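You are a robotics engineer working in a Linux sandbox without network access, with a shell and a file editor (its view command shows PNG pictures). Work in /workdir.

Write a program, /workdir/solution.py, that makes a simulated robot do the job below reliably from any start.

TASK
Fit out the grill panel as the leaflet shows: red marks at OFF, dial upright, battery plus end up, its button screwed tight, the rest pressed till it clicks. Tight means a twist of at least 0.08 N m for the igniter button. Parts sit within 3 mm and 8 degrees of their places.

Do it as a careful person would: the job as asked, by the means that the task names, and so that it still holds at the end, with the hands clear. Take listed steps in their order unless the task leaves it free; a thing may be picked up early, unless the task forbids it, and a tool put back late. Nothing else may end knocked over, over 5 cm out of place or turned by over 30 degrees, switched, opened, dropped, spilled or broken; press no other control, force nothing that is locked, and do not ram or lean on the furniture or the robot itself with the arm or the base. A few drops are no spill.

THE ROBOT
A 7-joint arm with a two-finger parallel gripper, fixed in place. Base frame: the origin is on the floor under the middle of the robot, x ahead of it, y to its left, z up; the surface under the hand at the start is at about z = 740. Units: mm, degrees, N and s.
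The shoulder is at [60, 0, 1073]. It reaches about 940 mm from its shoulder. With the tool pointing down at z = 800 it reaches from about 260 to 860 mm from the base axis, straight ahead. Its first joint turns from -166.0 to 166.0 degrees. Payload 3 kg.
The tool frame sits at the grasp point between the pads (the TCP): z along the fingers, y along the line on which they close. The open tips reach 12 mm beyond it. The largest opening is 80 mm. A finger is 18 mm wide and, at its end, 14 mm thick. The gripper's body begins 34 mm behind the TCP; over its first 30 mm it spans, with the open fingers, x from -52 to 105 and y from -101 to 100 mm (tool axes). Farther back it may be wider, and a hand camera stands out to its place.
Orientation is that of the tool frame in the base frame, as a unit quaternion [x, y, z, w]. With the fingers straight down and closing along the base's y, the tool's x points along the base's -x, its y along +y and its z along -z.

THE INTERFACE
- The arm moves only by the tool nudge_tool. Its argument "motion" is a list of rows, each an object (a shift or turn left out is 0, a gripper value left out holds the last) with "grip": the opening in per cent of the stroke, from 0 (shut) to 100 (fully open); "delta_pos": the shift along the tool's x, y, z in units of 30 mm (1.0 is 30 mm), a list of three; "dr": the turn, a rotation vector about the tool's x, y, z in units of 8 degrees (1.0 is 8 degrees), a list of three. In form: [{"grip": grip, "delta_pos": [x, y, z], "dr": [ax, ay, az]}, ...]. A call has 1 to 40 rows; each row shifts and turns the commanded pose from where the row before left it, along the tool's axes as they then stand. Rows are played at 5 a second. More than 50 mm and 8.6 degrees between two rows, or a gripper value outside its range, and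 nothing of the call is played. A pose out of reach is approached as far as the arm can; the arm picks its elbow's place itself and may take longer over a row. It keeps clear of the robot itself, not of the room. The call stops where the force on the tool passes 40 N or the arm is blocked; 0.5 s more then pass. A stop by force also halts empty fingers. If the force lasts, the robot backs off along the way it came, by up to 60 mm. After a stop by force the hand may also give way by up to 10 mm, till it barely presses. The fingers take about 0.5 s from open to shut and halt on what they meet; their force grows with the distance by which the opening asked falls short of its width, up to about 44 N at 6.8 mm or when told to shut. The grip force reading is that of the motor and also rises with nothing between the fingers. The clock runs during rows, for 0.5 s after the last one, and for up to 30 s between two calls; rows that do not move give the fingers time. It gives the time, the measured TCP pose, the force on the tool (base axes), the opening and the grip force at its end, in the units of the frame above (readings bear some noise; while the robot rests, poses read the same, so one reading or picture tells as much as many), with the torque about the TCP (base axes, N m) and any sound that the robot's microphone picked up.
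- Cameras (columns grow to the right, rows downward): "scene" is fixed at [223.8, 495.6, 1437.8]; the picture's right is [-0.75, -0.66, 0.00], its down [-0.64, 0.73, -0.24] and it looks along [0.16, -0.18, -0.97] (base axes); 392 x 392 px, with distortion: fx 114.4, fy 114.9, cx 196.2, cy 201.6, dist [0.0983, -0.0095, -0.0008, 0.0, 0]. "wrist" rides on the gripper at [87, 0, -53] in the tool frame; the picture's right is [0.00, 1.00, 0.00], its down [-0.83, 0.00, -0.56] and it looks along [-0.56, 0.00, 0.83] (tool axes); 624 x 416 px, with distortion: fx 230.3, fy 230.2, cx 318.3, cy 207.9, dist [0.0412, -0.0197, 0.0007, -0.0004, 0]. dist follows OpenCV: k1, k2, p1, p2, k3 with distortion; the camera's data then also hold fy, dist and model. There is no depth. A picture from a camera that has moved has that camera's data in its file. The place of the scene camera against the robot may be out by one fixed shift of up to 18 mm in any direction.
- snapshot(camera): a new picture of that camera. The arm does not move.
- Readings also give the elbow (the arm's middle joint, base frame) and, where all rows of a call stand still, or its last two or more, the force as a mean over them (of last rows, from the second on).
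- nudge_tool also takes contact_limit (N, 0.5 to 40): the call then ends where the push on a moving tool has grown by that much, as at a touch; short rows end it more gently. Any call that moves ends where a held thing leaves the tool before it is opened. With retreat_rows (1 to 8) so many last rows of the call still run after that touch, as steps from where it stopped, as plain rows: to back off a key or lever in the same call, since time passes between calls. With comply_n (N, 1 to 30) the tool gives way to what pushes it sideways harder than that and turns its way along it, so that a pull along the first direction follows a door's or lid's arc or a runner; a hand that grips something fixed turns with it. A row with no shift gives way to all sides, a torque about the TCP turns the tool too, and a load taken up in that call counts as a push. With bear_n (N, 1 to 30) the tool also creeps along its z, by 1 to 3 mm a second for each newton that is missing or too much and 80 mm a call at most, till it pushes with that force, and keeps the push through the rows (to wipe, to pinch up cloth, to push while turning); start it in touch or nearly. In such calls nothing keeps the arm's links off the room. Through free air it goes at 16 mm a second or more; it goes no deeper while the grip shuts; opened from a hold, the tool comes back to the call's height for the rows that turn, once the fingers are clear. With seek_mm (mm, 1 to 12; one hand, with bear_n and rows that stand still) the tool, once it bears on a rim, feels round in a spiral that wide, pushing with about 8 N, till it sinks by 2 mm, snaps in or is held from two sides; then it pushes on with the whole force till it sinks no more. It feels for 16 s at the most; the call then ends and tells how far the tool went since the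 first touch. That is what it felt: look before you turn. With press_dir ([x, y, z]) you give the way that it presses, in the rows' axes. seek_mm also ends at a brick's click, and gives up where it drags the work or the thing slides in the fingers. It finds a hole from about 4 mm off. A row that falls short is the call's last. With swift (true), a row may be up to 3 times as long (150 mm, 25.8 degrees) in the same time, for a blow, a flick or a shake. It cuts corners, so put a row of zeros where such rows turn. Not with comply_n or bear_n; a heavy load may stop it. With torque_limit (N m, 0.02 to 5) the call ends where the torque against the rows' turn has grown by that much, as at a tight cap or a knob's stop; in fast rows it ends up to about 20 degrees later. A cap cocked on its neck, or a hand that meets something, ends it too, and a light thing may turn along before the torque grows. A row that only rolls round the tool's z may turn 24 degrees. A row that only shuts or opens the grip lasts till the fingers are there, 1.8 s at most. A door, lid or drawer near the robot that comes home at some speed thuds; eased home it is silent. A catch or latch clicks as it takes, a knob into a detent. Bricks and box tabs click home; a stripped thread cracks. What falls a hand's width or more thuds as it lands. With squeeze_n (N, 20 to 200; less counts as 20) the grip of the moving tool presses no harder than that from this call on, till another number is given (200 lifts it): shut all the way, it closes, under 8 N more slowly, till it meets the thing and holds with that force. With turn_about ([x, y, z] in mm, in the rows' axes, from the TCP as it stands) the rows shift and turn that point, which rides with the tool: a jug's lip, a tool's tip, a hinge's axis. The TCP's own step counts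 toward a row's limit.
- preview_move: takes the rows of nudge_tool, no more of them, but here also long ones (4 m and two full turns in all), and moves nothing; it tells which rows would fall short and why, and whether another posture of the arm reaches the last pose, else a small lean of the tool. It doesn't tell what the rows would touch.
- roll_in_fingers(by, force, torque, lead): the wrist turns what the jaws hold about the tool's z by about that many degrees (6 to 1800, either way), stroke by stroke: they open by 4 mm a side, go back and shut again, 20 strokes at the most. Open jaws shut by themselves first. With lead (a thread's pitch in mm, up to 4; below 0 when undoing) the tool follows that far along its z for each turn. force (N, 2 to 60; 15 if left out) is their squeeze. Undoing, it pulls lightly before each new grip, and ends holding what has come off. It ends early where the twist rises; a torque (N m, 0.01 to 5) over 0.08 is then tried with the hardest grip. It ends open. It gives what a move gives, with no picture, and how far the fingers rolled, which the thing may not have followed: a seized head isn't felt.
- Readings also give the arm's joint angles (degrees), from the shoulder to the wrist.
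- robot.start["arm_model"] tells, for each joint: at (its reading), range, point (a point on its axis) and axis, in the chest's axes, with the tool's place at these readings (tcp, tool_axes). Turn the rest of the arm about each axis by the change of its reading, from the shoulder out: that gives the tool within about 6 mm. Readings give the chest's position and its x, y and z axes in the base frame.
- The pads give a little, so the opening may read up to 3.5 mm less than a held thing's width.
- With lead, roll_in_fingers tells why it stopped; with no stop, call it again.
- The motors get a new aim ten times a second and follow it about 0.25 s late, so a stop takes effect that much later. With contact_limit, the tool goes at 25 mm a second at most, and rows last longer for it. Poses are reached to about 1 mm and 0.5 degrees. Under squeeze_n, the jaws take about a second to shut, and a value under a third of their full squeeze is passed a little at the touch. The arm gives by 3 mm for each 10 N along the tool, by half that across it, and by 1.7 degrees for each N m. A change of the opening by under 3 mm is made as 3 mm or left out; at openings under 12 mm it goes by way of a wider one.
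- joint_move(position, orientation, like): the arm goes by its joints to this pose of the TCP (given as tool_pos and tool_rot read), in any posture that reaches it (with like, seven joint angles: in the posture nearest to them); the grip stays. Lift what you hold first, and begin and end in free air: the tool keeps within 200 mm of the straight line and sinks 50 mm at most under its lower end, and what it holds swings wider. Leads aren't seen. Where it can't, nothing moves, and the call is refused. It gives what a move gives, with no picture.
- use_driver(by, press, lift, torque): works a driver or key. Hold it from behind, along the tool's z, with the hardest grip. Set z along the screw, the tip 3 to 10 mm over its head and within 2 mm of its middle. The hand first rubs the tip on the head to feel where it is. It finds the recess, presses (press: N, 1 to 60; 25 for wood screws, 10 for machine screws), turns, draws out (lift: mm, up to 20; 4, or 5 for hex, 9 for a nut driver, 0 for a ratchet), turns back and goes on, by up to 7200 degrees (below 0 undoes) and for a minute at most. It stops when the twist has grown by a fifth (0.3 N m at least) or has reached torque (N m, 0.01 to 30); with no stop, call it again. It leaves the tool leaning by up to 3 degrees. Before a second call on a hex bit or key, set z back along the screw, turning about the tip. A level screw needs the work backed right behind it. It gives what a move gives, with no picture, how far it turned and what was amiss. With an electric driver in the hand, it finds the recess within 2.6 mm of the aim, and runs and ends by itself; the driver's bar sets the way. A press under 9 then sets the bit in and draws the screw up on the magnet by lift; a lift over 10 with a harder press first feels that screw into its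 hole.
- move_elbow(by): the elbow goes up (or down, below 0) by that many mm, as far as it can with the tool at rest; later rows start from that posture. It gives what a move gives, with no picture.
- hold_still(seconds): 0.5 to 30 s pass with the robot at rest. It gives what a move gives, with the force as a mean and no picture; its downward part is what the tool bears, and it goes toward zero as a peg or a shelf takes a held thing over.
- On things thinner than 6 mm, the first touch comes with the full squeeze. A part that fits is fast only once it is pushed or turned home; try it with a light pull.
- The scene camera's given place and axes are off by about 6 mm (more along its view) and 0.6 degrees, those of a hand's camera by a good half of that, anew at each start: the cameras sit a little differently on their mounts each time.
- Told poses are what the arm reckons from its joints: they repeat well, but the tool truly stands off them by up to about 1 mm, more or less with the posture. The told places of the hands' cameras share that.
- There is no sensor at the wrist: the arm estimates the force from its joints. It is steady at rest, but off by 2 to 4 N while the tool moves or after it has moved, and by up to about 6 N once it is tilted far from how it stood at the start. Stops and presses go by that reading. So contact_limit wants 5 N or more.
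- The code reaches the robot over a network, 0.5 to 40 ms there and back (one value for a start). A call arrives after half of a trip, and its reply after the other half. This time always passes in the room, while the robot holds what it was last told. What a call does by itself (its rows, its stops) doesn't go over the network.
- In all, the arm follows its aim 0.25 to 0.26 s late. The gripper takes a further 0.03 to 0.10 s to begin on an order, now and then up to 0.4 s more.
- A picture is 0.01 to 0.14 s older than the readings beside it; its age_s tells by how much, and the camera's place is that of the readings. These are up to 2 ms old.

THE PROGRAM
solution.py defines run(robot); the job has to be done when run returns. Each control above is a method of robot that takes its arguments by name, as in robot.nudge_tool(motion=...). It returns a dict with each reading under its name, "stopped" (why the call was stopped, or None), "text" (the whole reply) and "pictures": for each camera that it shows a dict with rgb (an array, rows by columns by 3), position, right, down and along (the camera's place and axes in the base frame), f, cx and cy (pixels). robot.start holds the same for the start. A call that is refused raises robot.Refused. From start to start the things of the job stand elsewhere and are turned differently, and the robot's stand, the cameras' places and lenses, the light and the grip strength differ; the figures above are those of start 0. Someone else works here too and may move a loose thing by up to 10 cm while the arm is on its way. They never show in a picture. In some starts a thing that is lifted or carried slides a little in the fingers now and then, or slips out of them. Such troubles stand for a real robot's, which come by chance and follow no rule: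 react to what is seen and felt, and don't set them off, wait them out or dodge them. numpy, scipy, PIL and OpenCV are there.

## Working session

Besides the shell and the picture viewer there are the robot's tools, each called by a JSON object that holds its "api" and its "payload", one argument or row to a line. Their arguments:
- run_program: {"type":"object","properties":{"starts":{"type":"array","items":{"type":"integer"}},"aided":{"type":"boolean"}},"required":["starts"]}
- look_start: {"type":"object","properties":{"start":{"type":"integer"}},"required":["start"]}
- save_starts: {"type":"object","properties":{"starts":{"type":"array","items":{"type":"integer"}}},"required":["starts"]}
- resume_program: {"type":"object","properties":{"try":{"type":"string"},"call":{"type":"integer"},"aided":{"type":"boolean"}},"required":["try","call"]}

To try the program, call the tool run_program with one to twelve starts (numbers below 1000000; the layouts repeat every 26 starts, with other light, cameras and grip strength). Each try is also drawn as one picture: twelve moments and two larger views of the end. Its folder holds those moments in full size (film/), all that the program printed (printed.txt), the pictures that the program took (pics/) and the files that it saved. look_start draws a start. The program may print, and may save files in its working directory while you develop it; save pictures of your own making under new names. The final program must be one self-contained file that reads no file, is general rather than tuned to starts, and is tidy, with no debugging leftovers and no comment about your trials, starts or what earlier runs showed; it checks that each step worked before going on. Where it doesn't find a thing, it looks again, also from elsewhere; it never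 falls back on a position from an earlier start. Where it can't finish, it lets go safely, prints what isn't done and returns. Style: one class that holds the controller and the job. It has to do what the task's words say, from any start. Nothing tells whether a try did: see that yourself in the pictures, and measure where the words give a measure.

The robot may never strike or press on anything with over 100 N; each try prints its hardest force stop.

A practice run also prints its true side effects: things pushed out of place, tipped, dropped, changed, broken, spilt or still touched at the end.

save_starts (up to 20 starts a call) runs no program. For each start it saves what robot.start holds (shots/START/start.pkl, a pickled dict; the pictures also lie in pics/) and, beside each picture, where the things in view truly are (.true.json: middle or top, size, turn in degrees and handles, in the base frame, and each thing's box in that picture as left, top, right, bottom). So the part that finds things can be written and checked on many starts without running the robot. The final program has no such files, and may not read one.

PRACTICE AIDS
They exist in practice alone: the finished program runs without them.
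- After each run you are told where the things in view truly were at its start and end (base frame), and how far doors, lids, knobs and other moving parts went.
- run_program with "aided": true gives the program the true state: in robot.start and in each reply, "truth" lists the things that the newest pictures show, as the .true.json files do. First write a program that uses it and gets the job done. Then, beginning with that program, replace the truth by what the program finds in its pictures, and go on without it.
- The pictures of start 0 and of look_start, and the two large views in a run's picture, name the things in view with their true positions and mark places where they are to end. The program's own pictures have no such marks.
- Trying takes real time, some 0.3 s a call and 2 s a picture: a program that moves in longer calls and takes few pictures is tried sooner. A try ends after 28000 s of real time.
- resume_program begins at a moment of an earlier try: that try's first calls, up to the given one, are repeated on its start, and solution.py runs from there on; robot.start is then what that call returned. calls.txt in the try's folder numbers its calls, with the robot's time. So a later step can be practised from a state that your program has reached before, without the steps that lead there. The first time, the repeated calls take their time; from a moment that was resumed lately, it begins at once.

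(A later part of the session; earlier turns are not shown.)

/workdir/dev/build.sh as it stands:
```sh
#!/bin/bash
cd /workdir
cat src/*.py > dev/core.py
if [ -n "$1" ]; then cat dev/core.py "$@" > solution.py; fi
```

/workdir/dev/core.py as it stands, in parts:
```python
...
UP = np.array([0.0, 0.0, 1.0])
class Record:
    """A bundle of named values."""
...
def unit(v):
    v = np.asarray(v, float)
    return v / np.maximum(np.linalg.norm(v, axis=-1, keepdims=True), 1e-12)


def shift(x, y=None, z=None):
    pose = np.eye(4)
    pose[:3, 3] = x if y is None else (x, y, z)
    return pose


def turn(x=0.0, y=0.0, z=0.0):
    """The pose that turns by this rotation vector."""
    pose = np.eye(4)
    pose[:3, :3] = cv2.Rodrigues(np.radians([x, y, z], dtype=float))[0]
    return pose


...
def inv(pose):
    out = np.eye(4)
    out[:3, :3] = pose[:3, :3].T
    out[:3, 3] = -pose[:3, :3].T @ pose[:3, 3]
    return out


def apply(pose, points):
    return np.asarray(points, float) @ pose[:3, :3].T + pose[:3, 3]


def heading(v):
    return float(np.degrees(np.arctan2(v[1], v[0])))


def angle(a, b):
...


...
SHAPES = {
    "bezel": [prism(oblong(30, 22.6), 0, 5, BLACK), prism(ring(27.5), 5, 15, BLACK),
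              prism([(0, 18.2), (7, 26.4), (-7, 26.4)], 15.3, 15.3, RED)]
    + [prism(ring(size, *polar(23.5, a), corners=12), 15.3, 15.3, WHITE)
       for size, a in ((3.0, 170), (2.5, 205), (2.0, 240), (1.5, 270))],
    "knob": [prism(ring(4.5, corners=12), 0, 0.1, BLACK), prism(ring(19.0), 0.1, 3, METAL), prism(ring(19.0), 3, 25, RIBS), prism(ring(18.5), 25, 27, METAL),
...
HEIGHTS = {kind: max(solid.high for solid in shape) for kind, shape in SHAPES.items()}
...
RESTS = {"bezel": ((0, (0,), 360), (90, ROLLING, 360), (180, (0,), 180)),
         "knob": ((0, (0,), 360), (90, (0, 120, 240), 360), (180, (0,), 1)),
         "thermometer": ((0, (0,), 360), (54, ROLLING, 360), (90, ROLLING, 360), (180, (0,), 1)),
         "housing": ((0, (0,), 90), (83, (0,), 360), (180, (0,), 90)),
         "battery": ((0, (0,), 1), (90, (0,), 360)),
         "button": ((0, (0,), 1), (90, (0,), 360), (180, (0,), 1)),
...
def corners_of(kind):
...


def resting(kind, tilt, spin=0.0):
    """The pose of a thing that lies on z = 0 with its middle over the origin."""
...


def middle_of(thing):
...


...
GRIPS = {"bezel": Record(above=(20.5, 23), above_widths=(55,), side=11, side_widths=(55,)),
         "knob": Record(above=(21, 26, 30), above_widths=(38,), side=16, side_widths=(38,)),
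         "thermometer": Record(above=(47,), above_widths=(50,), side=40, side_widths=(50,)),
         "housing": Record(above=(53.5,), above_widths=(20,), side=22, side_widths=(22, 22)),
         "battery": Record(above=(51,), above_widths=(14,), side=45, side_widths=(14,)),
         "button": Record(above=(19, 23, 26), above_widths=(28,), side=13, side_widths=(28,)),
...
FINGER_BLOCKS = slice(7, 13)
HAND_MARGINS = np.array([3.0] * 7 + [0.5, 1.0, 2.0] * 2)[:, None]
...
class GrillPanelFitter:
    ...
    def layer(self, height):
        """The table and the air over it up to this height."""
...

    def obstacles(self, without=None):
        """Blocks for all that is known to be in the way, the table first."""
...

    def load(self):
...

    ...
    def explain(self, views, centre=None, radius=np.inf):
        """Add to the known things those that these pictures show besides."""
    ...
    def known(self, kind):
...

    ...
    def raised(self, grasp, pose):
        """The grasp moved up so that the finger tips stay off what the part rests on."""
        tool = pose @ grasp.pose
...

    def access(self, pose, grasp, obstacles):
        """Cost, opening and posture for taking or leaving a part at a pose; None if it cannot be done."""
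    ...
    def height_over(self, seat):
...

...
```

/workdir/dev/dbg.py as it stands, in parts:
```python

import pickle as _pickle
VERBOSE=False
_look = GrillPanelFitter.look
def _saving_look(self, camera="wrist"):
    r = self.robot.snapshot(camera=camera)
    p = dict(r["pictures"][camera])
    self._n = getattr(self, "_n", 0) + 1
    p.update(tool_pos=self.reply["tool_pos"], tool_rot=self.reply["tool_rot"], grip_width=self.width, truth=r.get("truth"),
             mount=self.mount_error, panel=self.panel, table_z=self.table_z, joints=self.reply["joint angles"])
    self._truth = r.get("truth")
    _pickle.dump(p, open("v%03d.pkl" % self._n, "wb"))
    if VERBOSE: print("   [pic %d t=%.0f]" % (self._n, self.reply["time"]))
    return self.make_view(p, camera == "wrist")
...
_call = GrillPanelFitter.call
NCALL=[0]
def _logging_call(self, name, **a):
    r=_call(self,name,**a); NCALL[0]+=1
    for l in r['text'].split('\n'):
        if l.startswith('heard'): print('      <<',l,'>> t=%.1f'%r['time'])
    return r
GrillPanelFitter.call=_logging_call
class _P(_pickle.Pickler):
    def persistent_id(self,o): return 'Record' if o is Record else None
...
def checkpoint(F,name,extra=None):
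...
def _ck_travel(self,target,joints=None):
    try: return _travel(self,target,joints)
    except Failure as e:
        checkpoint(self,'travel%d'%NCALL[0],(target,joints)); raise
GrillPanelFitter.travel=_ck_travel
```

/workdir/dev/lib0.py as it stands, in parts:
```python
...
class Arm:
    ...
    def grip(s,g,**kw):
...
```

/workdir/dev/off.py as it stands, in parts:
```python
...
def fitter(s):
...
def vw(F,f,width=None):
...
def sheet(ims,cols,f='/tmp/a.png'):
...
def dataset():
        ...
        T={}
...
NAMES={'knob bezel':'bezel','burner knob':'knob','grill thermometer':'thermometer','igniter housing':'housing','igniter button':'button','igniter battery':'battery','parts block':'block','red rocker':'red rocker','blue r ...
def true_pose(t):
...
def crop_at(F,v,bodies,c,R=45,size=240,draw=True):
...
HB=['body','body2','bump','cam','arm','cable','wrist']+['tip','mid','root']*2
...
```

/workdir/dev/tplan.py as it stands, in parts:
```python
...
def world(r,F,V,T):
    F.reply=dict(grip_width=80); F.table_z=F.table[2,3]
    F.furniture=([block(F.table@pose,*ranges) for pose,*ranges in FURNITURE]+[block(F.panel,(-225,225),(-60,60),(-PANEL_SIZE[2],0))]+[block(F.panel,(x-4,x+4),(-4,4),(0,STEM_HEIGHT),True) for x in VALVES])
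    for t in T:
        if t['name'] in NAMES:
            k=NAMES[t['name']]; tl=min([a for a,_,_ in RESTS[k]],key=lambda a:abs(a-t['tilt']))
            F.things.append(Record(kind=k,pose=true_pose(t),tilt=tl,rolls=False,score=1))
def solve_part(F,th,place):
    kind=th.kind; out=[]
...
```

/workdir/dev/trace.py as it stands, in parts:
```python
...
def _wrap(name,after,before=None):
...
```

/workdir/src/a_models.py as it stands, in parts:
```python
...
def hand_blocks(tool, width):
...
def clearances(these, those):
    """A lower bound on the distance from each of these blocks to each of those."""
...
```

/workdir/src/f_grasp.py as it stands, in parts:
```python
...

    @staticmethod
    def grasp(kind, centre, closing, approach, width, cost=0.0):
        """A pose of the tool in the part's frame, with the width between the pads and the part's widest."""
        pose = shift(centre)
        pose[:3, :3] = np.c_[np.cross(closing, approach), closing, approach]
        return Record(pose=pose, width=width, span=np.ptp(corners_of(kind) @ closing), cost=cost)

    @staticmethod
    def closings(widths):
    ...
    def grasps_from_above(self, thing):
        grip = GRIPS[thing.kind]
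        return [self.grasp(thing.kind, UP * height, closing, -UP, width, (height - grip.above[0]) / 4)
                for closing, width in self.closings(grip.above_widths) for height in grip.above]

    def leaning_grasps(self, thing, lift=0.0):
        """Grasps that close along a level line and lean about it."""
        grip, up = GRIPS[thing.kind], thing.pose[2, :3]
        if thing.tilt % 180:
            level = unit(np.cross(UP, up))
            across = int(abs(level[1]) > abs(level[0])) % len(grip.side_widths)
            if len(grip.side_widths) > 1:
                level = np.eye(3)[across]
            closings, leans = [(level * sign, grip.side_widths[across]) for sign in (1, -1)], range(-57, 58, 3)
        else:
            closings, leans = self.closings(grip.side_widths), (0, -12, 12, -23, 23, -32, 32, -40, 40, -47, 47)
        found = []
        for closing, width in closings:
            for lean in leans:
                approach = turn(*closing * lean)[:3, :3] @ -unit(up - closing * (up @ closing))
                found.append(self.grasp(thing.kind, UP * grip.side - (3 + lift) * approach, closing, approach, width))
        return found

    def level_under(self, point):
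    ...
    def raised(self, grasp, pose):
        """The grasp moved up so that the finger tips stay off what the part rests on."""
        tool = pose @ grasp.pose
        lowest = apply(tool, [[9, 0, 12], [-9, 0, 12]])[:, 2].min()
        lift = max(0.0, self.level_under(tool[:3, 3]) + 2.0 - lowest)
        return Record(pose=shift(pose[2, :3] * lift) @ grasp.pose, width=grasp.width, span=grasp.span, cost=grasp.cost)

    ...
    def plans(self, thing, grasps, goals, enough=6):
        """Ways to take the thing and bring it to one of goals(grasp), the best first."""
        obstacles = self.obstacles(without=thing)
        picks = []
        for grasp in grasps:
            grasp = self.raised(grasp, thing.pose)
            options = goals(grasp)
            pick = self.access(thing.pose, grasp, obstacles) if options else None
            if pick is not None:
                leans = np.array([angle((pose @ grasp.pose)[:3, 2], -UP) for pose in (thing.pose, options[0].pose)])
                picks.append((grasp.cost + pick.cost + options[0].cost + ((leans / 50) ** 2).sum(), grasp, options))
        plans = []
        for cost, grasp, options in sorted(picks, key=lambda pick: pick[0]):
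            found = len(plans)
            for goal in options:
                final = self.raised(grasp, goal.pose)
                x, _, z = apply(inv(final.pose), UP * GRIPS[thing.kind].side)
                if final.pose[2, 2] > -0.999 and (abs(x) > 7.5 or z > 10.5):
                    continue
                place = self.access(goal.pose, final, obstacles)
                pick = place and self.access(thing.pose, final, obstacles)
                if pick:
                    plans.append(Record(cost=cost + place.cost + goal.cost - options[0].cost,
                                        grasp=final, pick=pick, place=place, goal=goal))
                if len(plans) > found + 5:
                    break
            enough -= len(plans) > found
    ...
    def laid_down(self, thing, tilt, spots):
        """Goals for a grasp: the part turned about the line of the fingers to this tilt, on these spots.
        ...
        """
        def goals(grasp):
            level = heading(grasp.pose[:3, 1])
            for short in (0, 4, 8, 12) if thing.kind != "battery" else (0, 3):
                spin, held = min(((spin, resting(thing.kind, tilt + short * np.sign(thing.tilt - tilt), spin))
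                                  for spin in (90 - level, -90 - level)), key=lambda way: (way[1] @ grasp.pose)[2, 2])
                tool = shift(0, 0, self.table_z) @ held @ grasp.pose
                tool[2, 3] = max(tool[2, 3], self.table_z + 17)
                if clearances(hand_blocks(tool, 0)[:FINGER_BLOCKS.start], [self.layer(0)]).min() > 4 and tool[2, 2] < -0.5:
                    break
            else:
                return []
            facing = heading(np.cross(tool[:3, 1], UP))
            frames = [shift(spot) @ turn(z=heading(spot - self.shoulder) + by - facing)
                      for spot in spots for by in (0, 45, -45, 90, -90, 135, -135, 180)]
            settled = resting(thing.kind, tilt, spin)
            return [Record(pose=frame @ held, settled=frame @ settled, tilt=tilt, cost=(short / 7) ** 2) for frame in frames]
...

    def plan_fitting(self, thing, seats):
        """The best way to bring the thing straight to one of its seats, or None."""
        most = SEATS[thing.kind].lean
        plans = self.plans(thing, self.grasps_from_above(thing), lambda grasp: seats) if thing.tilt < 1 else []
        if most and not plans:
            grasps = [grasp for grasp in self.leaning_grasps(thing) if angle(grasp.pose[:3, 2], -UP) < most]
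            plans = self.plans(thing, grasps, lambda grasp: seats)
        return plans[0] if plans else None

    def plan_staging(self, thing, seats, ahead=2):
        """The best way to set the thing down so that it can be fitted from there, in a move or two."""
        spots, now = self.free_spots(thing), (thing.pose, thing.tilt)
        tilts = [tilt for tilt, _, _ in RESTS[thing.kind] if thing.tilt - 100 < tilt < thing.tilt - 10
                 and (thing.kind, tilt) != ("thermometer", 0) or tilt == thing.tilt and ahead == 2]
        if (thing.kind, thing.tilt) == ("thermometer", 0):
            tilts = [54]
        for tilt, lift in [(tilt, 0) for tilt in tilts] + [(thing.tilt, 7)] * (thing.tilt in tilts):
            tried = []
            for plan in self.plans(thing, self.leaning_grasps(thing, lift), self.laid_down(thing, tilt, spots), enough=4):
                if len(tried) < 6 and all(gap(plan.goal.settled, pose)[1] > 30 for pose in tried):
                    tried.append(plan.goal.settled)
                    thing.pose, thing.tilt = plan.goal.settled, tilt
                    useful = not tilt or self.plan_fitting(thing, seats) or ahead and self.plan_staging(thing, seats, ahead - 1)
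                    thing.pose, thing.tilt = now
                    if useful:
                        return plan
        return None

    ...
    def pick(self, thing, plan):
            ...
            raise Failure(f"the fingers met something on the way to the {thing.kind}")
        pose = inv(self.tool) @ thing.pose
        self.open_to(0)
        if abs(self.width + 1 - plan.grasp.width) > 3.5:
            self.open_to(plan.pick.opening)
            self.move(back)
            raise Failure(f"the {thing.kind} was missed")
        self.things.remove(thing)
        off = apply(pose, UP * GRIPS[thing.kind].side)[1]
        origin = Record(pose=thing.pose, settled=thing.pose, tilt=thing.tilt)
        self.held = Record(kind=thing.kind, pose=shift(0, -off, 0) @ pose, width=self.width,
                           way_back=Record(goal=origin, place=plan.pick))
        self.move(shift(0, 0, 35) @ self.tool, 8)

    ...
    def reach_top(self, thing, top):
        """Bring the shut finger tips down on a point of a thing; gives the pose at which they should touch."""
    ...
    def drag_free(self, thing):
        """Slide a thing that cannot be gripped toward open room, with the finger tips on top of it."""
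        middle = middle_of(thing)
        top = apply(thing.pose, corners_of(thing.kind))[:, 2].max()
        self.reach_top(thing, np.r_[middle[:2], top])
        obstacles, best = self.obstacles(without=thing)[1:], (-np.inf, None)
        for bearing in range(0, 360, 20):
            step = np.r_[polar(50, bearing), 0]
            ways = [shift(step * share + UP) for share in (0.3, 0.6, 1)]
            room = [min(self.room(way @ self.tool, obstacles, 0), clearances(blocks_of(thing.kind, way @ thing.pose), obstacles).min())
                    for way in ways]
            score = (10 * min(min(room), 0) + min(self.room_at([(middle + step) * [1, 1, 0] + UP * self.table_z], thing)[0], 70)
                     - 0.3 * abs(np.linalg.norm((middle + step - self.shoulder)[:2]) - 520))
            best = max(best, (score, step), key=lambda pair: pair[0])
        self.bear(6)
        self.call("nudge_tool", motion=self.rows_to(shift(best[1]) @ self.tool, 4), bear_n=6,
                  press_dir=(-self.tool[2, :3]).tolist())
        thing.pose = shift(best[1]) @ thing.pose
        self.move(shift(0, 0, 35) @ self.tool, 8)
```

```bash
cd /workdir && python3 - <<'E'
def sub(f,a,b,n=1):
    s=open(f).read(); assert s.count(a)>=1,(f,a); open(f,'w').write(s.replace(a,b) if n==0 else s.replace(a,b,n))
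f='src/f_grasp.py'
s=open(f).read()
i=s.index('    @staticmethod\n    def grasp('); j=s.index('    @staticmethod\n    def closings')
s=s[:i]+'''    @staticmethod
    def grasp(kind, centre, back, closing, approach, width, cost=0.0):
        """A hold on a part, in its frame: the pads close on centre, with the TCP so far back from it."""
        pose = shift(centre - back * approach)
        pose[:3, :3] = np.c_[np.cross(closing, approach), closing, approach]
        return Record(pose=pose, centre=centre, width=width, span=np.ptp(corners_of(kind) @ closing), cost=cost)

'''+s[j:]
open(f,'w').write(s)
sub(f,"self.grasp(thing.kind, UP * height, closing, -UP, width,","self.grasp(thing.kind, UP * height, 0, closing, -UP, width,")
sub(f,"self.grasp(thing.kind, UP * grip.side - (3 + lift) * approach, closing, approach, width))\n        return found\n",
'''self.grasp(thing.kind, UP * grip.side, back, closing, approach, width))
        return found

    def makeshift_grasps(self, thing):
        """Grasps that only serve to move a hemmed-in part: with the very tips, or end to end."""
        grasps = [grasp for back in (9, 15) for grasp in self.leaning_grasps(thing, back)
                  if angle((thing.pose @ grasp.pose)[:3, 2], -UP) < 25]
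        if thing.tilt % 180 and thing.kind != "thermometer":
            up, height = thing.pose[2, :3], HEIGHTS[thing.kind]
            for closing in (unit(UP - up * up[2]) * sign for sign in (1, -1)):
                grasps += [self.grasp(thing.kind, UP * height / 2, back, closing, turn(*closing * lean)[:3, :3] @ -up, height)
                           for back in (3, 9, 15) for lean in (0, 10, -10, 20, -20)]
        return grasps
''')
sub(f,"def leaning_grasps(self, thing, lift=0.0):","def leaning_grasps(self, thing, back=3):")
sub(f,"return Record(pose=shift(pose[2, :3] * lift) @ grasp.pose, width=grasp.width, span=grasp.span, cost=grasp.cost)",
 "return Record(**{**vars(grasp), \"pose\": shift(pose[2, :3] * lift) @ grasp.pose})")
sub(f,'''                x, _, z = apply(inv(final.pose), UP * GRIPS[thing.kind].side)
                if final.pose[2, 2] > -0.999 and (abs(x) > 7.5 or z > 10.5):
''','''                x, _, z = apply(inv(final.pose), final.centre)
                if abs(x) > 7.5 or z > (16 if boxy else 10.5):
''')
sub(f,'''        obstacles = self.obstacles(without=thing)
        picks = []
''','''        obstacles, boxy = self.obstacles(without=thing), len(GRIPS[thing.kind].side_widths) > 1
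        picks = []
''')
sub(f,"off = apply(pose, UP * GRIPS[thing.kind].side)[1]","off = apply(pose, plan.grasp.centre)[1]")
s=open(f).read()
i=s.index('        def goals(grasp):\n            level = heading'); j=s.index('    def plan_fitting')
s=s[:i]+'''        def turned(grasp):
            level = heading(grasp.pose[:3, 1])
            for short in (0, 4, 8, 12) if thing.kind != "battery" else (0, 3):
                spin, held = min(((spin, resting(thing.kind, tilt + short * np.sign(thing.tilt - tilt), spin))
                                  for spin in (90 - level, -90 - level)), key=lambda way: (way[1] @ grasp.pose)[2, 2])
                tool = held @ grasp.pose
                tool[2, 3] = self.table_z + max(tool[2, 3], 17)
                if clearances(hand_blocks(tool, 0)[:FINGER_BLOCKS.start], [self.layer(0)]).min() > 4 and tool[2, 2] < -0.5:
                    return held, resting(thing.kind, tilt, spin), (short / 7) ** 2
            return None

        def goals(grasp):
            way = (as_it_lies, as_it_lies, 0.0) if tilt == thing.tilt else turned(grasp)
            if way is None:
                return []
            held, settled, cost = way
            facing = heading(np.cross((held @ grasp.pose)[:3, 1], UP))
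            frames = [shift(spot) @ turn(z=heading(spot - self.shoulder) + by - facing)
                      for spot in spots for by in (0, 45, -45, 90, -90, 135, -135, 180)]
            return [Record(pose=frame @ held, settled=frame @ settled, tilt=tilt, cost=cost) for frame in frames]

        foot = apply(thing.pose, corners_of(thing.kind))[:, 2].min()
        as_it_lies = shift(*-middle_of(thing)[:2], -foot) @ thing.pose
        return goals

'''+s[j:]
open(f,'w').write(s)
sub(f,'''        for tilt, lift in [(tilt, 0) for tilt in tilts] + [(thing.tilt, 7)] * (thing.tilt in tilts):
            tried = []
            for plan in self.plans(thing, self.leaning_grasps(thing, lift), self.laid_down(thing, tilt, spots), enough=4):
''','''        ways = [(tilt, self.leaning_grasps) for tilt in tilts] + [(thing.tilt, self.makeshift_grasps)] * (thing.tilt in tilts)
        for tilt, grasps in ways:
            tried = []
            for plan in self.plans(thing, grasps(thing), self.laid_down(thing, tilt, spots), enough=4):
''')
sub('dev/tplan.py','''    for t in T:
        if t['name'] in NAMES:
            k=NAMES[t['name']]; tl=min([a for a,_,_ in RESTS[k]],key=lambda a:abs(a-t['tilt']))
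            F.things.append(Record(kind=k,pose=true_pose(t),tilt=tl,rolls=False,score=1))
''','''    import os
    c='/tmp/things_%s.pkl'%r[-2:]
    if not os.path.exists(c): F.explain(V[6:]); pickle.dump([vars(t) for t in F.things],open(c,'wb'))
    F.things=[Record(**d) for d in load(c)]
''')
E
dev/build.sh dev/dbg.py dev/trace.py
export OMP_NUM_THREADS=1 OPENBLAS_NUM_THREADS=1; python3 dev/tplan.py 27 30 32 34 35 23 > /tmp/p1.txt 2>&1 & python3 dev/tplan.py 39 41 44 47 50; wait; cat /tmp/p1.txt
```

```text
39 33s knob: fit0>0 | knob: 0>0(23>23 s0) | housing: 83>83(0>0 s0) 83>0(45>34 s4) | red rocker: 81>81(21>21 s0) 81>0(27>50 s4) | blue rocker: 81>0(27>50 s4)
41 45s thermometer: 90>90(24>24 s0) 90>54(12>24 s0) fit39>15 | housing: 83>0(45>34 s4) | battery: 0>0(12>12 s0) | red rocker: 81>0(18>51 s12) | blue rocker: 81>81(0>0 s0) 81>0(45>32 s4)
44 25s thermometer: NONE | housing: 83>0(27>52 s4) | red rocker: 81>81(12>12 s0) 81>0(45>32 s4) | blue rocker: 81>0(30>51 s0)
47 23s knob: fit0>0 | thermometer: NONE | housing: 83>83(3>3 s0) 83>0(27>52 s4) | red rocker: 81>0(27>50 s4) | blue rocker: NONE
50 39s knob: fit0>0 | housing: 83>0(27>52 s4) | battery: 0>0(12>12 s0) | red rocker: 81>0(45>32 s4) | blue rocker: 81>81(30>30 s0) 81>0(27>50 s4)
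27 26s knob: fit0>0 | thermometer: fit21>33 | housing: 83>83(6>6 s0) 83>0(45>34 s4) | red rocker: 81>81(10>10 s0) 81>0(45>32 s4) | blue rocker: 81>81(0>0 s0) 81>0(45>32 s4)
30 43s bezel: 0>0(23>23 s0) | knob: fit0>0 | knob: fit0>0 | thermometer: 180>180(0>0 s0) 180>90(47>39 s4) 90>54(15>21 s0) fit21>33 | housing: NONE | battery: fit12>12 | red rocker: 81>0(45>32 s4) | blue rocker: 81>0(45>32 s4)
32 19s red rocker: 81>0(27>50 s4) | blue rocker: NONE
34 32s housing: 83>0(27>52 s4) | battery: 0>0(23>23 s0) | red rocker: 81>0(27>50 s4) | blue rocker: 81>0(27>50 s4)
35 29s thermometer: 54>54(15>15 s0) fit21>33 | housing: 83>0(45>34 s4) | red rocker: 81>81(6>6 s0) 81>0(27>50 s4) | blue rocker: 81>0(27>50 s4)
```

```bash
cd /workdir && cat > /tmp/n.py <<'E'
__name__='x'
exec(open('/workdir/dev/tplan.py').read())
want={'44':['thermometer'],'47':['thermometer','blue rocker'],'30':['housing'],'32':['blue rocker']}
for r,F,V,T in dataset():
    if r[-2:] not in want: continue
    world(r,F,V,T)
    for k in want[r[-2:]]:
        th=F.known(k)[0]; m=middle_of(th)
        print('==',r[-2:],k,th.tilt,'panel',apply(inv(F.panel),m).round(),'axis in panel',round(heading(inv(F.panel)[:3,:3]@th.pose[:3,2])),'r',round(np.linalg.norm((m-F.shoulder)[:2])),'h',round(m[2]-F.table_z,1),'low',round(apply(th.pose,corners_of(k))[:,2].min()-F.table_z,1))
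        print('   near',[(t.kind,(apply(inv(F.panel),middle_of(t))-apply(inv(F.panel),m)).round()[:2]) for t in F.things if t is not th and np.linalg.norm(middle_of(t)-m)<120])
        obs=F.obstacles(without=th); o=[]
        G=F.makeshift_grasps(th); G=[g for g in G if angle((th.pose@g.pose)[:3,2],-UP)<4 or angle((th.pose@g.pose)[:3,2],-UP)>19]
        for g in G[::2]:
            g=F.raised(g,th.pose); tool=th.pose@g.pose
            c=clearances(hand_blocks(tool,g.span+8),obs)-HAND_MARGINS; i,j=np.unravel_index(c.argmin(),c.shape); a=F.access(th.pose,g,obs)
            o.append(f"w{g.width:.0f}h{tool[2,3]-F.table_z:.0f}l{round(angle(tool[:3,2],-UP))}:{HB[i]}/{j}/{c.min():.0f}{'*' if a else ''}")
        print('  ',' '.join(o))
E
OMP_NUM_THREADS=1 python3 /tmp/n.py
```

```text
== 30 housing 83 panel [ 115. -101.  -41.] axis in panel -127 r 540 h 14.2 low 0.0
   near [('red rocker', array([-61., -60.])), ('blue rocker', array([ 36., -99.]))]
   w22h22l24:body/9/-11 w22h23l3:body/9/-3 w22h23l3:body/9/-3 w22h22l24:bump/9/-19 w22h22l21:cam/9/-28 w22h23l0:body/9/-2 w22h22l21:body/9/-10 w22h27l24:body/9/-5 w22h29l3:root/9/0 w22h29l3:root/9/-3 w22h27l24:root/9/-16 w22h28l21:cam/9/-22 w22h29l0:root/9/-1 w22h28l21:body/9/-5 w52h17l0:root/9/-14 w52h17l20:body/9/-19 w52h23l20:root/9/-22 w52h29l0:root/9/-14 w52h28l20:root/9/-8 w52h17l20:body/9/-19 w52h23l0:root/9/-14 w52h23l20:cam/9/-25 w52h28l20:root/9/-8
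== 32 blue rocker 81 panel [208. -85. -43.] axis in panel -38 r 468 h 11.7 low 0.0
   near []
   w31h21l24:tip/9/-3 w31h21l3:root/9/-5 w31h21l3:root/9/-8 w31h21l24:bump/9/-20 w31h21l21:cam/9/-29 w31h21l0:root/9/-6 w31h21l21:tip/9/-3 w31h26l24:tip/9/-0 w31h27l3:root/9/-5 w31h27l3:root/9/-8 w31h26l24:root/9/-21 w31h26l21:cam/9/-23 w31h27l0:root/9/-6 w31h26l21:tip/9/-1 w30h15l0:root/9/-14 w30h16l20:root/9/-24 w30h20l20:body/9/-16 w30h27l0:root/9/-14 w30h26l20:root/9/-24 w30h16l20:root/9/-24 w30h21l0:root/9/-14 w30h20l20:body/9/-16 w30h26l20:root/9/-24
== 44 thermometer 90 panel [223. 131. -30.] axis in panel 160 r 698 h 25.0 low -0.1
   near [('block', array([102., -37.]))]
   w50h33l24:body/3/-40 w50h34l3:body/3/-18 w50h34l3:body/3/-13 w50h33l24:body/9/-5 w50h33l21:body/9/-3 w50h34l0:body/3/-15 w50h33l21:body/3/-36 w50h39l24:body/3/-41 w50h40l3:body/3/-17 w50h40l3:body/3/-11 w50h39l24:body/9/0* w50h39l21:tip/3/2* w50h40l0:body/3/-14 w50h39l21:body/3/-37
== 47 thermometer 54 panel [328. 140. -40.] axis in panel 143 r 815 h 15.2 low -0.0
   near [('block', array([ 63., -65.]))]
   w50h33l24:cam/3/-24 w50h34l3:body/2/-8 w50h34l3:body/2/-8 w50h33l24:body/2/-16 w50h34l21:body/2/-16 w50h34l0:body/2/-6 w50h34l21:body/2/-17 w50h39l24:cam/3/-26 w50h40l3:body/2/-2 w50h40l3:body/2/-2 w50h39l24:body/2/-11 w50h39l21:body/2/-10 w50h40l0:body/2/-0 w50h39l21:body/2/-11
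== 47 blue rocker 81 panel [146. -94. -43.] axis in panel -27 r 530 h 11.7 low 0.0
   near [('red rocker', array([104., -37.]))]
   w31h21l24:body/9/-18 w31h21l3:root/9/-12 w31h21l3:root/9/-13 w31h21l24:bump/9/-20 w31h21l21:cam/9/-29 w31h21l0:root/9/-12 w31h21l21:body/9/-16 w31h26l24:body/9/-12 w31h27l3:root/9/-12 w31h27l3:root/9/-13 w31h26l24:root/9/-21 w31h26l21:cam/9/-23 w31h27l0:root/9/-12 w31h26l21:body/9/-10 w30h15l0:body/9/-10 w30h16l20:cam/9/-32 w30h20l20:body/9/-7 w30h27l0:root/9/0 w30h26l20:cam/9/-22 w30h16l20:bump/9/-20 w30h21l0:body/9/-4 w30h20l20:body/9/-7 w30h26l20:root/9/-14
```

```bash
cd /workdir && python3 - <<'E'
def sub(f,a,b,n=1):
    s=open(f).read(); assert s.count(a)>=1,(f,a); open(f,'w').write(s.replace(a,b) if n==0 else s.replace(a,b,n))
sub('src/f_grasp.py','''        middle = middle_of(thing)
        top = apply(thing.pose, corners_of(thing.kind))[:, 2].max()
        self.reach_top(thing, np.r_[middle[:2], top])
''','''        middle, corners = middle_of(thing), apply(thing.pose, corners_of(thing.kind))
        self.reach_top(thing, corners[corners[:, 2] > corners[:, 2].max() - 1.5].mean(0))
''')
s=open('dev/dbg.py').read()
s=s.replace("import pickle as _pickle\n",'''import pickle as _pickle, builtins as _b
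def print(*a,**k):
    k.pop('flush',None)
    with open('log.txt','a') as f: _b.print(*a,file=f)
    m=' '.join(map(str,a))
    if m.startswith(('  !!','Not done','END')): _b.print(m[:110])
''',1)
s=s.replace("""    r=_call(self,name,**a); NCALL[0]+=1
""","""    NCALL[0]+=1
    try: r=_call(self,name,**a)
    finally:
        with open('calls.log','a') as f: _b.print(NCALL[0]+getattr(self,'_n',0),name,{k:(len(v) if k=='motion' else v) for k,v in a.items() if k not in('like','orientation','press_dir','position')},self.reply['text'].replace('\\n',' | '),file=f)
""")
s=s.replace("checkpoint(self,'travel%d'%NCALL[0],(target,joints)); raise","'way' in str(e) and checkpoint(self,'travel%d'%NCALL[0],(target,joints)); raise")
s=s.replace("mount=self.mount_error,","held=self.held and (self.held.kind,self.held.pose), mount=self.mount_error,")
open('dev/dbg.py','w').write(s)
s=open('dev/trace.py').read()
s+='''_wrap('drag_free',lambda F,r,th:f"  dragged {th.kind} moved {np.round(F.tool[:3,3]-F._b,0)}",lambda F,th:middle_of(th))
_wrap('lower_into',lambda F,r,seat,*a:f"  into {r} h={F.height_over(seat):.1f}")
_wrap('run',lambda F,r:f"END t={F.reply['time']:.0f} real={F._dt:.0f}s")
'''
open('dev/trace.py','w').write(s)
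E
dev/build.sh dev/dbg.py dev/trace.py; python3 -c "import solution"; rm -rf __pycache__
```

```text
(no output)
```

{"api": "run_program", "payload": {
  "starts": [73,70,56,53],
  "aided": true
}}

```text
start 73: the program ran to its end; ended at 1855 s after 916 calls; force stops 2, the hardest at 43 N; side effects: none; picture: runs/030_start73/film.png
truly, at the start (base frame, mm): knob bezel middle [234.0, 522.0, 747.0], turned -78.0 degrees; knob bezel middle [330.0, 380.0, 747.0], turned 14.0 degrees; knob bezel middle [210.0, 640.0, 747.0], turned -65.0 degrees; igniter battery middle [839.0, 143.0, 785.0], turned -71.0 degrees; burner knob middle [154.0, 734.0, 754.0], turned 119.0 degrees; burner knob middle [257.0, 726.0, 754.0], turned -106.0 degrees; burner knob middle [315.0, 579.0, 754.0], turned 81.0 degrees; grill thermometer middle [827.0, 271.0, 754.0], turned 12.0 degrees; igniter housing middle [650.0, 175.0, 754.0], turned -64.0 degrees; igniter button middle [718.0, 111.0, 754.0], turned 165.0 degrees; blue rocker middle [533.0, 235.0, 751.0], turned 114.0 degrees; red rocker middle [581.0, 134.0, 751.0], turned 140.0 degrees
truly, at the end (base frame, mm): knob bezel middle [427.0, 476.0, 798.0], turned -45.0 degrees; knob bezel middle [484.0, 419.0, 798.0], turned -45.0 degrees; knob bezel middle [540.0, 362.0, 798.0], turned -45.0 degrees; burner knob middle [483.0, 419.0, 819.0], turned -44.0 degrees; burner knob middle [540.0, 362.0, 819.0], turned -46.0 degrees; burner knob middle [427.0, 475.0, 819.0], turned -46.0 degrees; grill thermometer middle [374.0, 528.0, 787.0], turned -46.0 degrees; igniter housing middle [589.0, 313.0, 786.0], turned -135.0 degrees; igniter button middle [589.0, 313.0, 814.0], turned -168.0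 degrees; blue rocker middle [652.0, 290.0, 793.0], turned -45.0 degrees; red rocker middle [612.0, 250.0, 793.0], turned 135.0 degrees; parts block middle [825.0, 181.0, 759.0], turned -70.0 degrees; leaflet middle [687.0, 587.0, 873.0], turned -45.0 degrees
  !! the bezel is no longer where it was (pic24 call 94)
  !! the housing did not go into its place (pic76 call 457)
  !! the housing did not go into its place (pic83 call 516)
  !! the housing did not go into its place (pic90 call 576)
  !! the button does not come tight (pic104 call 665)
END t=1855 real=2883s

start 70: the program ran to its end; ended at 2672 s after 1291 calls; force stops 2, the hardest at 42 N; side effects: none; picture: runs/030_start70/film.png
truly, at the start (base frame, mm): knob bezel middle [346.0, 359.0, 747.0], turned -60.0 degrees; knob bezel middle [697.0, 314.0, 747.0], turned -45.0 degrees; knob bezel middle [371.0, 254.0, 747.0], turned -141.0 degrees; igniter battery middle [702.0, -324.0, 785.0], turned -81.0 degrees; burner knob middle [581.0, 419.0, 754.0], turned 7.0 degrees; burner knob middle [426.0, 524.0, 754.0], turned 104.0 degrees; burner knob middle [598.0, 332.0, 754.0], turned -12.0 degrees; grill thermometer middle [732.0, -184.0, 765.0], turned 162.0 degrees; igniter housing middle [395.0, -268.0, 754.0], turned 12.0 degrees; igniter button middle [514.0, -375.0, 754.0], turned -94.0 degrees; blue rocker middle [644.0, -371.0, 751.0], turned -25.0 degrees; red rocker middle [605.0, -211.0, 751.0], turned 114.0 degrees
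truly, at the end (base frame, mm): knob bezel middle [603.0, 140.0, 798.0], turned -90.0 degrees; knob bezel middle [603.0, -20.0, 798.0], turned -90.0 degrees; knob bezel middle [603.0, 61.0, 798.0], turned -90.0 degrees; igniter battery middle [603.0, -89.0, 790.0], turned 171.0 degrees; burner knob middle [602.0, -20.0, 819.0], turned -90.0 degrees; burner knob middle [602.0, 60.0, 819.0], turned -88.0 degrees; burner knob middle [602.0, 140.0, 819.0], turned -88.0 degrees; grill thermometer middle [361.0, -401.0, 754.0], turned 142.0 degrees; igniter housing middle [603.0, -90.0, 786.0], turned -90.0 degrees; igniter button middle [575.0, -150.0, 805.0], turned 29.0 degrees; blue rocker middle [631.0, -150.0, 793.0], turned 90.0 degrees; red rocker middle [427.0, -259.0, 755.0], turned 145.0 degrees; parts block middle [696.0, -285.0, 759.0], turned -82.0 degrees; leaflet middle [866.0, 36.0, 873.0], turned -90.0 degrees
  !! the thermometer did not go into its place (pic55 call 305)
  !! the thermometer did not go into its place (pic62 call 373)
  !! the thermometer did not go into its place (pic69 call 447)
  !! the thermometer did not go into its place (pic76 call 515)
  !! the thermometer did not go into its place (pic83 call 586)
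  !! the thermometer did not go into its place (pic90 call 656)
Not done: the thermometer: the thermometer did not go into its place
  !! the housing did not go into its place (pic102 call 751)
  !! the button does not come tight (pic116 call 833)
  !! the button does not come tight (pic136 call 926)
  !! the button does not come tight (pic148 call 998)
  !! the button is no longer where it was (pic153 call 1010)
  !! the button is no longer where it was (pic156 call 1018)
  !! the button is no longer where it was (pic159 call 1028)
Not done: the button: the button is no longer where it was
Not done: the red rocker: it could not be brought into a good grip
END t=2672 real=3622s

start 56: the program ran to its end; ended at 803 s after 359 calls; force stops 0; side effects: none; picture: runs/030_start56/film.png
truly, at the start (base frame, mm): knob bezel middle [231.0, 491.0, 747.0], turned -113.0 degrees; knob bezel middle [128.0, 695.0, 747.0], turned -119.0 degrees; knob bezel middle [379.0, 773.0, 747.0], turned 164.0 degrees; igniter battery middle [830.0, 208.0, 785.0], turned -61.0 degrees; burner knob middle [267.0, 565.0, 754.0], turned 80.0 degrees; burner knob middle [398.0, 431.0, 754.0], turned 166.0 degrees; burner knob middle [308.0, 667.0, 754.0], turned -65.0 degrees; grill thermometer middle [725.0, 376.0, 763.0], turned 3.0 degrees; igniter housing middle [506.0, 299.0, 754.0], turned 8.0 degrees; igniter button middle [704.0, 225.0, 754.0], turned -71.0 degrees; blue rocker middle [463.0, 205.0, 751.0], turned -123.0 degrees; red rocker middle [422.0, 301.0, 751.0], turned 73.0 degrees; leaflet middle [687.0, 637.0, 873.0], turned -45.0 degrees
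truly, at the end (base frame, mm): knob bezel middle [427.0, 526.0, 798.0], turned -45.0 degrees; knob bezel middle [484.0, 469.0, 798.0], turned -45.0 degrees; knob bezel middle [540.0, 412.0, 798.0], turned -45.0 degrees; igniter battery middle [830.0, 208.0, 785.0], turned -61.0 degrees; burner knob middle [427.0, 525.0, 819.0], turned -44.0 degrees; burner knob middle [540.0, 412.0, 819.0], turned -46.0 degrees; burner knob middle [483.0, 469.0, 819.0], turned -43.0 degrees; grill thermometer middle [419.0, 295.0, 763.0], turned -47.0 degrees; igniter housing middle [511.0, 307.0, 754.0], turned 6.0 degrees; igniter button middle [704.0, 225.0, 754.0], turned -71.0 degrees; blue rocker middle [463.0, 205.0, 751.0], turned -123.0 degrees; red rocker middle [362.0, 377.0, 751.0], turned 44.0 degrees; parts block middle [810.0, 243.0, 759.0], turned -61.0 degrees; leaflet middle [687.0, 637.0, 873.0], turned -45.0 degrees
  !! the knob is no longer where it was (pic39 call 181)
  !! the thermometer slipped out of the fingers (pic55 call 283)
  !! the thermometer is no longer where it was (pic60 call 295)
  !! the thermometer is no longer where it was (pic79 call 344)
  !! the thermometer is no longer where it was (pic82 call 359)
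  !! no clear way to a pose (pic82 call 359)
  !! no clear way to a pose (pic82 call 359)
  !! no clear way to a pose (pic82 call 359)
  !! no clear way to a pose (pic82 call 359)
  !! no clear way to a pose (pic82 call 359)
Not done: the thermometer: no clear way to a pose
  !! no clear way to a pose (pic82 call 359)
  !! no clear way to a pose (pic82 call 359)
  !! no clear way to a pose (pic82 call 359)
  !! no clear way to a pose (pic82 call 359)
  !! no clear way to a pose (pic82 call 359)
  !! no clear way to a pose (pic82 call 359)
  !! no clear way to a pose (pic82 call 359)
  !! no clear way to a pose (pic82 call 359)
  !! no clear way to a pose (pic82 call 359)
  !! no clear way to a pose (pic82 call 359)
Not done: the housing: no clear way to a pose
Not done: the battery: the part under it is not fitted
Not done: the button: the part under it is not fitted
  !! no clear way to a pose (pic82 call 359)
  !! no clear way to a pose (pic82 call 359)
  !! no clear way to a pose (pic82 call 359)
  !! no clear way to a pose (pic82 call 359)
  !! no clear way to a pose (pic82 call 359)
  !! no clear way to a pose (pic82 call 359)
  !! no clear way to a pose (pic82 call 359)
  !! no clear way to a pose (pic82 call 359)
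  !! no clear way to a pose (pic82 call 359)
  !! no clear way to a pose (pic82 call 359)
Not done: the red rocker: no clear way to a pose
  !! no clear way to a pose (pic82 call 359)
  !! no clear way to a pose (pic82 call 359)
  !! no clear way to a pose (pic82 call 359)
  !! no clear way to a pose (pic82 call 359)
  !! no clear way to a pose (pic82 call 359)
  !! no clear way to a pose (pic82 call 359)
  !! no clear way to a pose (pic82 call 359)
  !! no clear way to a pose (pic82 call 359)
  !! no clear way to a pose (pic82 call 359)
  !! no clear way to a pose (pic82 call 359)
Not done: the blue rocker: no clear way to a pose
END t=803 real=1369s

start 53: the program ran to its end; ended at 2254 s after 1124 calls; force stops 5, the hardest at 59 N; side effects: none; picture: runs/030_start53/film.png
truly, at the start (base frame, mm): knob bezel middle [359.0, 175.0, 747.0], turned 52.0 degrees; knob bezel middle [428.0, 86.0, 747.0], turned 147.0 degrees; knob bezel middle [580.0, 267.0, 747.0], turned -67.0 degrees; igniter battery middle [672.0, -433.0, 785.0], turned -85.0 degrees; burner knob middle [669.0, 230.0, 754.0], turned -14.0 degrees; burner knob middle [551.0, 183.0, 754.0], turned -17.0 degrees; burner knob middle [477.0, 382.0, 754.0], turned 17.0 degrees; grill thermometer middle [402.0, -452.0, 763.0], turned 14.0 degrees; igniter housing middle [453.0, -296.0, 754.0], turned -175.0 degrees; igniter button middle [567.0, -429.0, 754.0], turned -31.0 degrees; blue rocker middle [539.0, -344.0, 751.0], turned 5.0 degrees; red rocker middle [472.0, -94.0, 751.0], turned -82.0 degrees; leaflet middle [831.0, -71.0, 873.0], turned -90.0 degrees
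truly, at the end (base frame, mm): knob bezel middle [567.0, -126.0, 798.0], turned -90.0 degrees; knob bezel middle [567.0, -46.0, 798.0], turned -90.0 degrees; knob bezel middle [567.0, 34.0, 798.0], turned -90.0 degrees; igniter battery middle [567.0, -196.0, 790.0], turned 160.0 degrees; burner knob middle [567.0, -46.0, 819.0], turned -87.0 degrees; burner knob middle [551.0, 183.0, 754.0], turned -17.0 degrees; burner knob middle [567.0, 34.0, 819.0], turned -90.0 degrees; grill thermometer middle [567.0, 110.0, 807.0], turned -94.0 degrees; igniter housing middle [567.0, -196.0, 786.0], turned 1.0 degrees; igniter button middle [562.0, -167.0, 811.0], turned -160.0 degrees; blue rocker middle [595.0, -256.0, 793.0], turned -90.0 degrees; red rocker middle [539.0, -256.0, 793.0], turned 90.0 degrees; parts block middle [668.0, -394.0, 759.0], turned -85.0 degrees; leaflet middle [831.0, -71.0, 873.0], turned -90.0 degrees
  !! the knob is no longer where it was (pic29 call 123)
  !! the knob is no longer where it was (pic42 call 191)
  !! the knob is no longer where it was (pic45 call 200)
  !! the knob is no longer where it was (pic48 call 209)
  !! the knob is no longer where it was (pic51 call 218)
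  !! the knob is no longer where it was (pic54 call 227)
  !! the knob is no longer where it was (pic57 call 236)
  !! the knob is no longer where it was (pic60 call 245)
  !! the knob is no longer where it was (pic63 call 254)
  !! the knob is no longer where it was (pic66 call 263)
  !! the knob is no longer where it was (pic69 call 272)
Not done: the knob: the knob is no longer where it was
  !! the thermometer did not go into its place (pic76 call 334)
  !! the thermometer did not go into its place (pic83 call 401)
  !! the thermometer did not go into its place (pic90 call 469)
  !! the thermometer did not go into its place (pic103 call 582)
  !! the thermometer did not go into its place (pic110 call 649)
  !! the thermometer slipped out of the fingers (pic117 call 709)
  !! the hand did not get to its place: the held thing left the tool; the commanded pose is now the measured o
Not done: the thermometer: it was not found
  !! the button does not come tight (pic159 call 914)
Not done: the button: it was not found
END t=2254 real=3085s
```

```bash
cd /workdir; sed -n '/=== knob done/,$p' runs/030_start73/log.txt | awk '/found thermometer/{p=1} p' | cut -c1-190 | head -75
```

```text
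  found thermometer tilt 54 r=814 pic46 [err [ 0.4 -0.9  1.1] yaw -0.4 tilt 54]
  lowered False off [ 0.7  0.3 -0. ] F=[-0.5, 1.0, -0.5]
    bear6 moved [-0.2  0.1 -0.1] Fz=5.9 
  dragged thermometer moved [-48.  21.  60.]
  found thermometer tilt 54 r=808 pic48 [err [ 0.2 -0.5  1. ] yaw 0.5 tilt 54]
  lowered False off [ 0.1 -0.  -0.1] F=[0.6, 0.8, 1.2]
    bear6 moved [0. 0. 0.] Fz=6.5 
  dragged thermometer moved [-40.  36.  77.]
  found thermometer tilt 180 r=793 pic50 [err [-0.2 -0.8  0.5] yaw 110.0 tilt 180]
  plan c=1.5 lean 18->36 open 72.1206723684136/72.1206723684136 to seat (1s)
  plan c=1.0 lean 12->12 open 72.01336016154/72.01336016154 to 180 (16s)
  picked w=48.6 [err [-0.3 -0.3  0.2] yaw 108.1 tilt 180]
  lowered False off [ 0.1 -0.4 -0.5] F=[-0.6, 0.7, -1.0]
  found thermometer tilt 180 r=529 pic53 [err [ 0.2 -0.8  0.2] yaw 145.2 tilt 180]
  plan c=1.5 lean 18->36 open 72.1206723684136/72.1206723684136 to seat (1s)
  plan c=3.1 lean 47->39 open 72.12067236841358/72.12067236841358 to 90 (8s)
  picked w=48.6 [err [ 0.5 -0.3  0.1] yaw 147.9 tilt 180]
  lowered False off [0.4 0.8 0.3] F=[0.7, -0.8, -0.4]
  found thermometer tilt 90 r=530 pic56 [err [ 0.  -0.1  0.2] yaw -0.8 tilt 90]
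  plan c=2.4 lean 45->9 open 71.90242700870161/57.902427008701615 to seat (1s)
  plan c=0.5 lean 18->18 open 71.90242700870162/71.90242700870162 to 54 (6s)
  picked w=48.7 [err [-0.1 -0.1  0.1] yaw -1.9 tilt 90]
  lowered False off [ 0.2 -0.  -0.7] F=[0.3, -0.1, -0.2]
  found thermometer tilt 54 r=527 pic59 [err [0.7 0.  1.3] yaw 1.4 tilt 54]
  plan c=1.6 lean 33->22 open 71.96720329771478/71.96720329771478 to seat (1s)
  picked w=48.5 [err [0.5 0.3 1.1] yaw 1.7 tilt 54]
  held pic61 tight 0.63 [ 0.2  0.3 -0. ] [-0.1  0.2 -0.5] loose 0.69 [-1.3  0.3  1. ] [ 0.2  0.5 -0.4] [err [ 0.4 -0.8  0.7] yaw 0.3 tilt 1]
  panel [0.3 0.4 0.1]
  lowered False off [-0.5 -1.2 13.1] F=[0.7, 0.1, -1.4]
    bear12 moved [-1.7 -1.4 -3.3] Fz=0.2 stopped in row 6: it sank and bears again, or is h
    bear12 moved [ 1.3  0.6 -2.2] Fz=-0.8 stopped in row 6: it sank and bears again, or is h
    bear12 moved [-0.1  1.7 -1.1] Fz=0.5 stopped in row 6: it sank and bears again, or is h
  into False h=5.6
    bear4 moved [0. 0. 0.] Fz=3.3 
  held pic62 tight 0.15 [-0.1  0.1  0. ] [0.  0.  1.9] loose 0.59 [ 0.8  0.3 -1.6] [-1.4 -2.7 -0.7] [err [0.3 0.1 0.2] yaw -1.0 tilt 2]
  panel [0.4 0.5 0.2]
  lowered False off [-0.5 -0.4 18.2] F=[0.0, -2.6, -5.6]
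    bear12 moved [ 1.1 -4.2 -8.4] Fz=5.4 
    bear12 moved [-1.2  3.8 -3.6] Fz=5.4 
  into True h=0.7
    bear15 moved [0. 0. 0.] Fz=14.5 
    bear23 moved [ 0.1  0.  -0.1] Fz=20.9 
    bear30 moved [0. 0. 0.] Fz=29.7 
    bear6 moved [0. 0. 0.] Fz=3.5 
  check pic63 0.82 [-0.1  0.   2.1] [-0.1 -0.5  0.2] seat[err [ 0.5  0.5 -1.7] yaw 0.9 tilt 0]
  lowered False off [-0.3  0.4  1.8] F=[-0.4, -0.9, 1.3]
      << heard: snap >> t=690.2
    bear15 moved [-0.1 -0.1 -2.1] Fz=14.2 
    bear23 moved [ 0.  -0.1  0. ] Fz=22.4 
    bear30 moved [ 0.   0.  -0.1] Fz=28.7 
    bear6 moved [0.  0.  0.1] Fz=6.1 
  tips: top high by -0.3
=== thermometer done t=697 call=359
  found housing tilt 83 r=616 pic65 [err [ 0.8 -0.3  0.3] yaw -2.6 tilt 83]
  plan c=0.4 lean 6->6 open 53.07481686841643/53.07481686841643 to 83 (3s)
  picked w=22.0 [err [ 1.1 -0.7 -0.3] yaw -2.3 tilt 83]
  lowered False off [ 0.1 -0.1 -0.9] F=[0.7, 0.4, -1.7]
  found housing tilt 83 r=528 pic68 [err [ 0.7 -0.8  0.4] yaw -5.1 tilt 83]
  plan c=3.0 lean 27->53 open 53.07481686841643/53.07481686841643 to 0 (1s)
  picked w=22.0 [err [-0.1 -0.9  0.6] yaw -5.7 tilt 83]
  lowered False off [-0.3 -0.1  0.5] F=[0.5, -0.2, 0.4]
  found housing tilt 0 r=530 pic71 [err [ 0.6 -0.8  0.5] yaw 7.6 tilt 0]
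  plan c=0.4 lean 0->0 open 53.11269837220809/53.11269837220809 to seat (1s)
  picked w=19.4 [err [ 0.7 -0.2  0.2] yaw 0.1 tilt 0]
  held pic73 tight 0.37 [ 0.  -0.2  0. ] [ -0.1   0.  -13.4] loose 0.52 [-1.9  0.2  1.5] [-0.7 -0.8 -3.3] [err [ 0.7 -0.4  0.3] yaw -12.9 tilt 0]
  panel [ 0.3 -0.   0.3]
  lowered False off [ 0.5 -0.3 35.7] F=[-0.1, 0.6, 0.9]
    bear12 moved [ 0.5 -6.2 -1.9] Fz=6.1 
    bear12 moved [-3.3  0.4  0.2] Fz=6.9 
  into False h=34.0
    bear4 moved [-0.2  0.8 -0.2] Fz=2.6 
  held pic74 tight 0.56 [0.  0.9 0. ] [ 0.2 -0.1 -7.3] loose 0.44 [-1.3  0.1 -0. ] [-1.3 -1.7 12.4] [err [ 0.3  0.6 -0.6] yaw -20.8 tilt 0]
  panel [-0.1 -0.   0.3]
  lowered False off [ 0.7 -0.1 35.4] F=[0.2, -0.3, -0.7]
    bear12 moved [-4.3 -7.   0. ] Fz=8.1 
```

```bash
cd /workdir && cat >> dev/off.py <<'E'
def T_of(v): return (v.truth['things'] if isinstance(v.truth,dict) else v.truth) or []
def pic(run,n):
    p=load(glob.glob(f'/workdir/runs/{run}/v{n:03d}.pkl')[0]); F=fitter(0); F.mount_error=p['mount']; F.panel=p['panel']; F.table_z=p['table_z']; v=vw(F,p); v.held=p.get('held'); return F,v
def nearest(v,kind,at=None):
    at=v.tool[:3,3] if at is None else at
    T=[t for t in T_of(v) if NAMES.get(t['name'])==kind]
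    return min(T,key=lambda t:np.linalg.norm(np.array(t['centre'])-at)) if T else None
E
cat > /tmp/h.py <<'E'
exec(open('/workdir/dev/off.py').read())
ims=[]
for run,n in [('030_start73',73),('030_start73',72),('030_start73',71),('030_start73',80),('030_start73',87),('030_start73',67)]:
    F,v=pic(run,n); t=nearest(v,'housing'); pose=true_pose(t)
    ims.append(crop_at(F,v,[],np.array(t['centre']),30,400,False)); ims.append(crop_at(F,v,[(SHAPES['housing'],pose)],np.array(t['centre']),30,400))
ims=[(255*(i/255)**0.7).astype(np.uint8) for i in ims]
sheet(ims,4)
E
python3 /tmp/h.py
```

```text
(no output)
```

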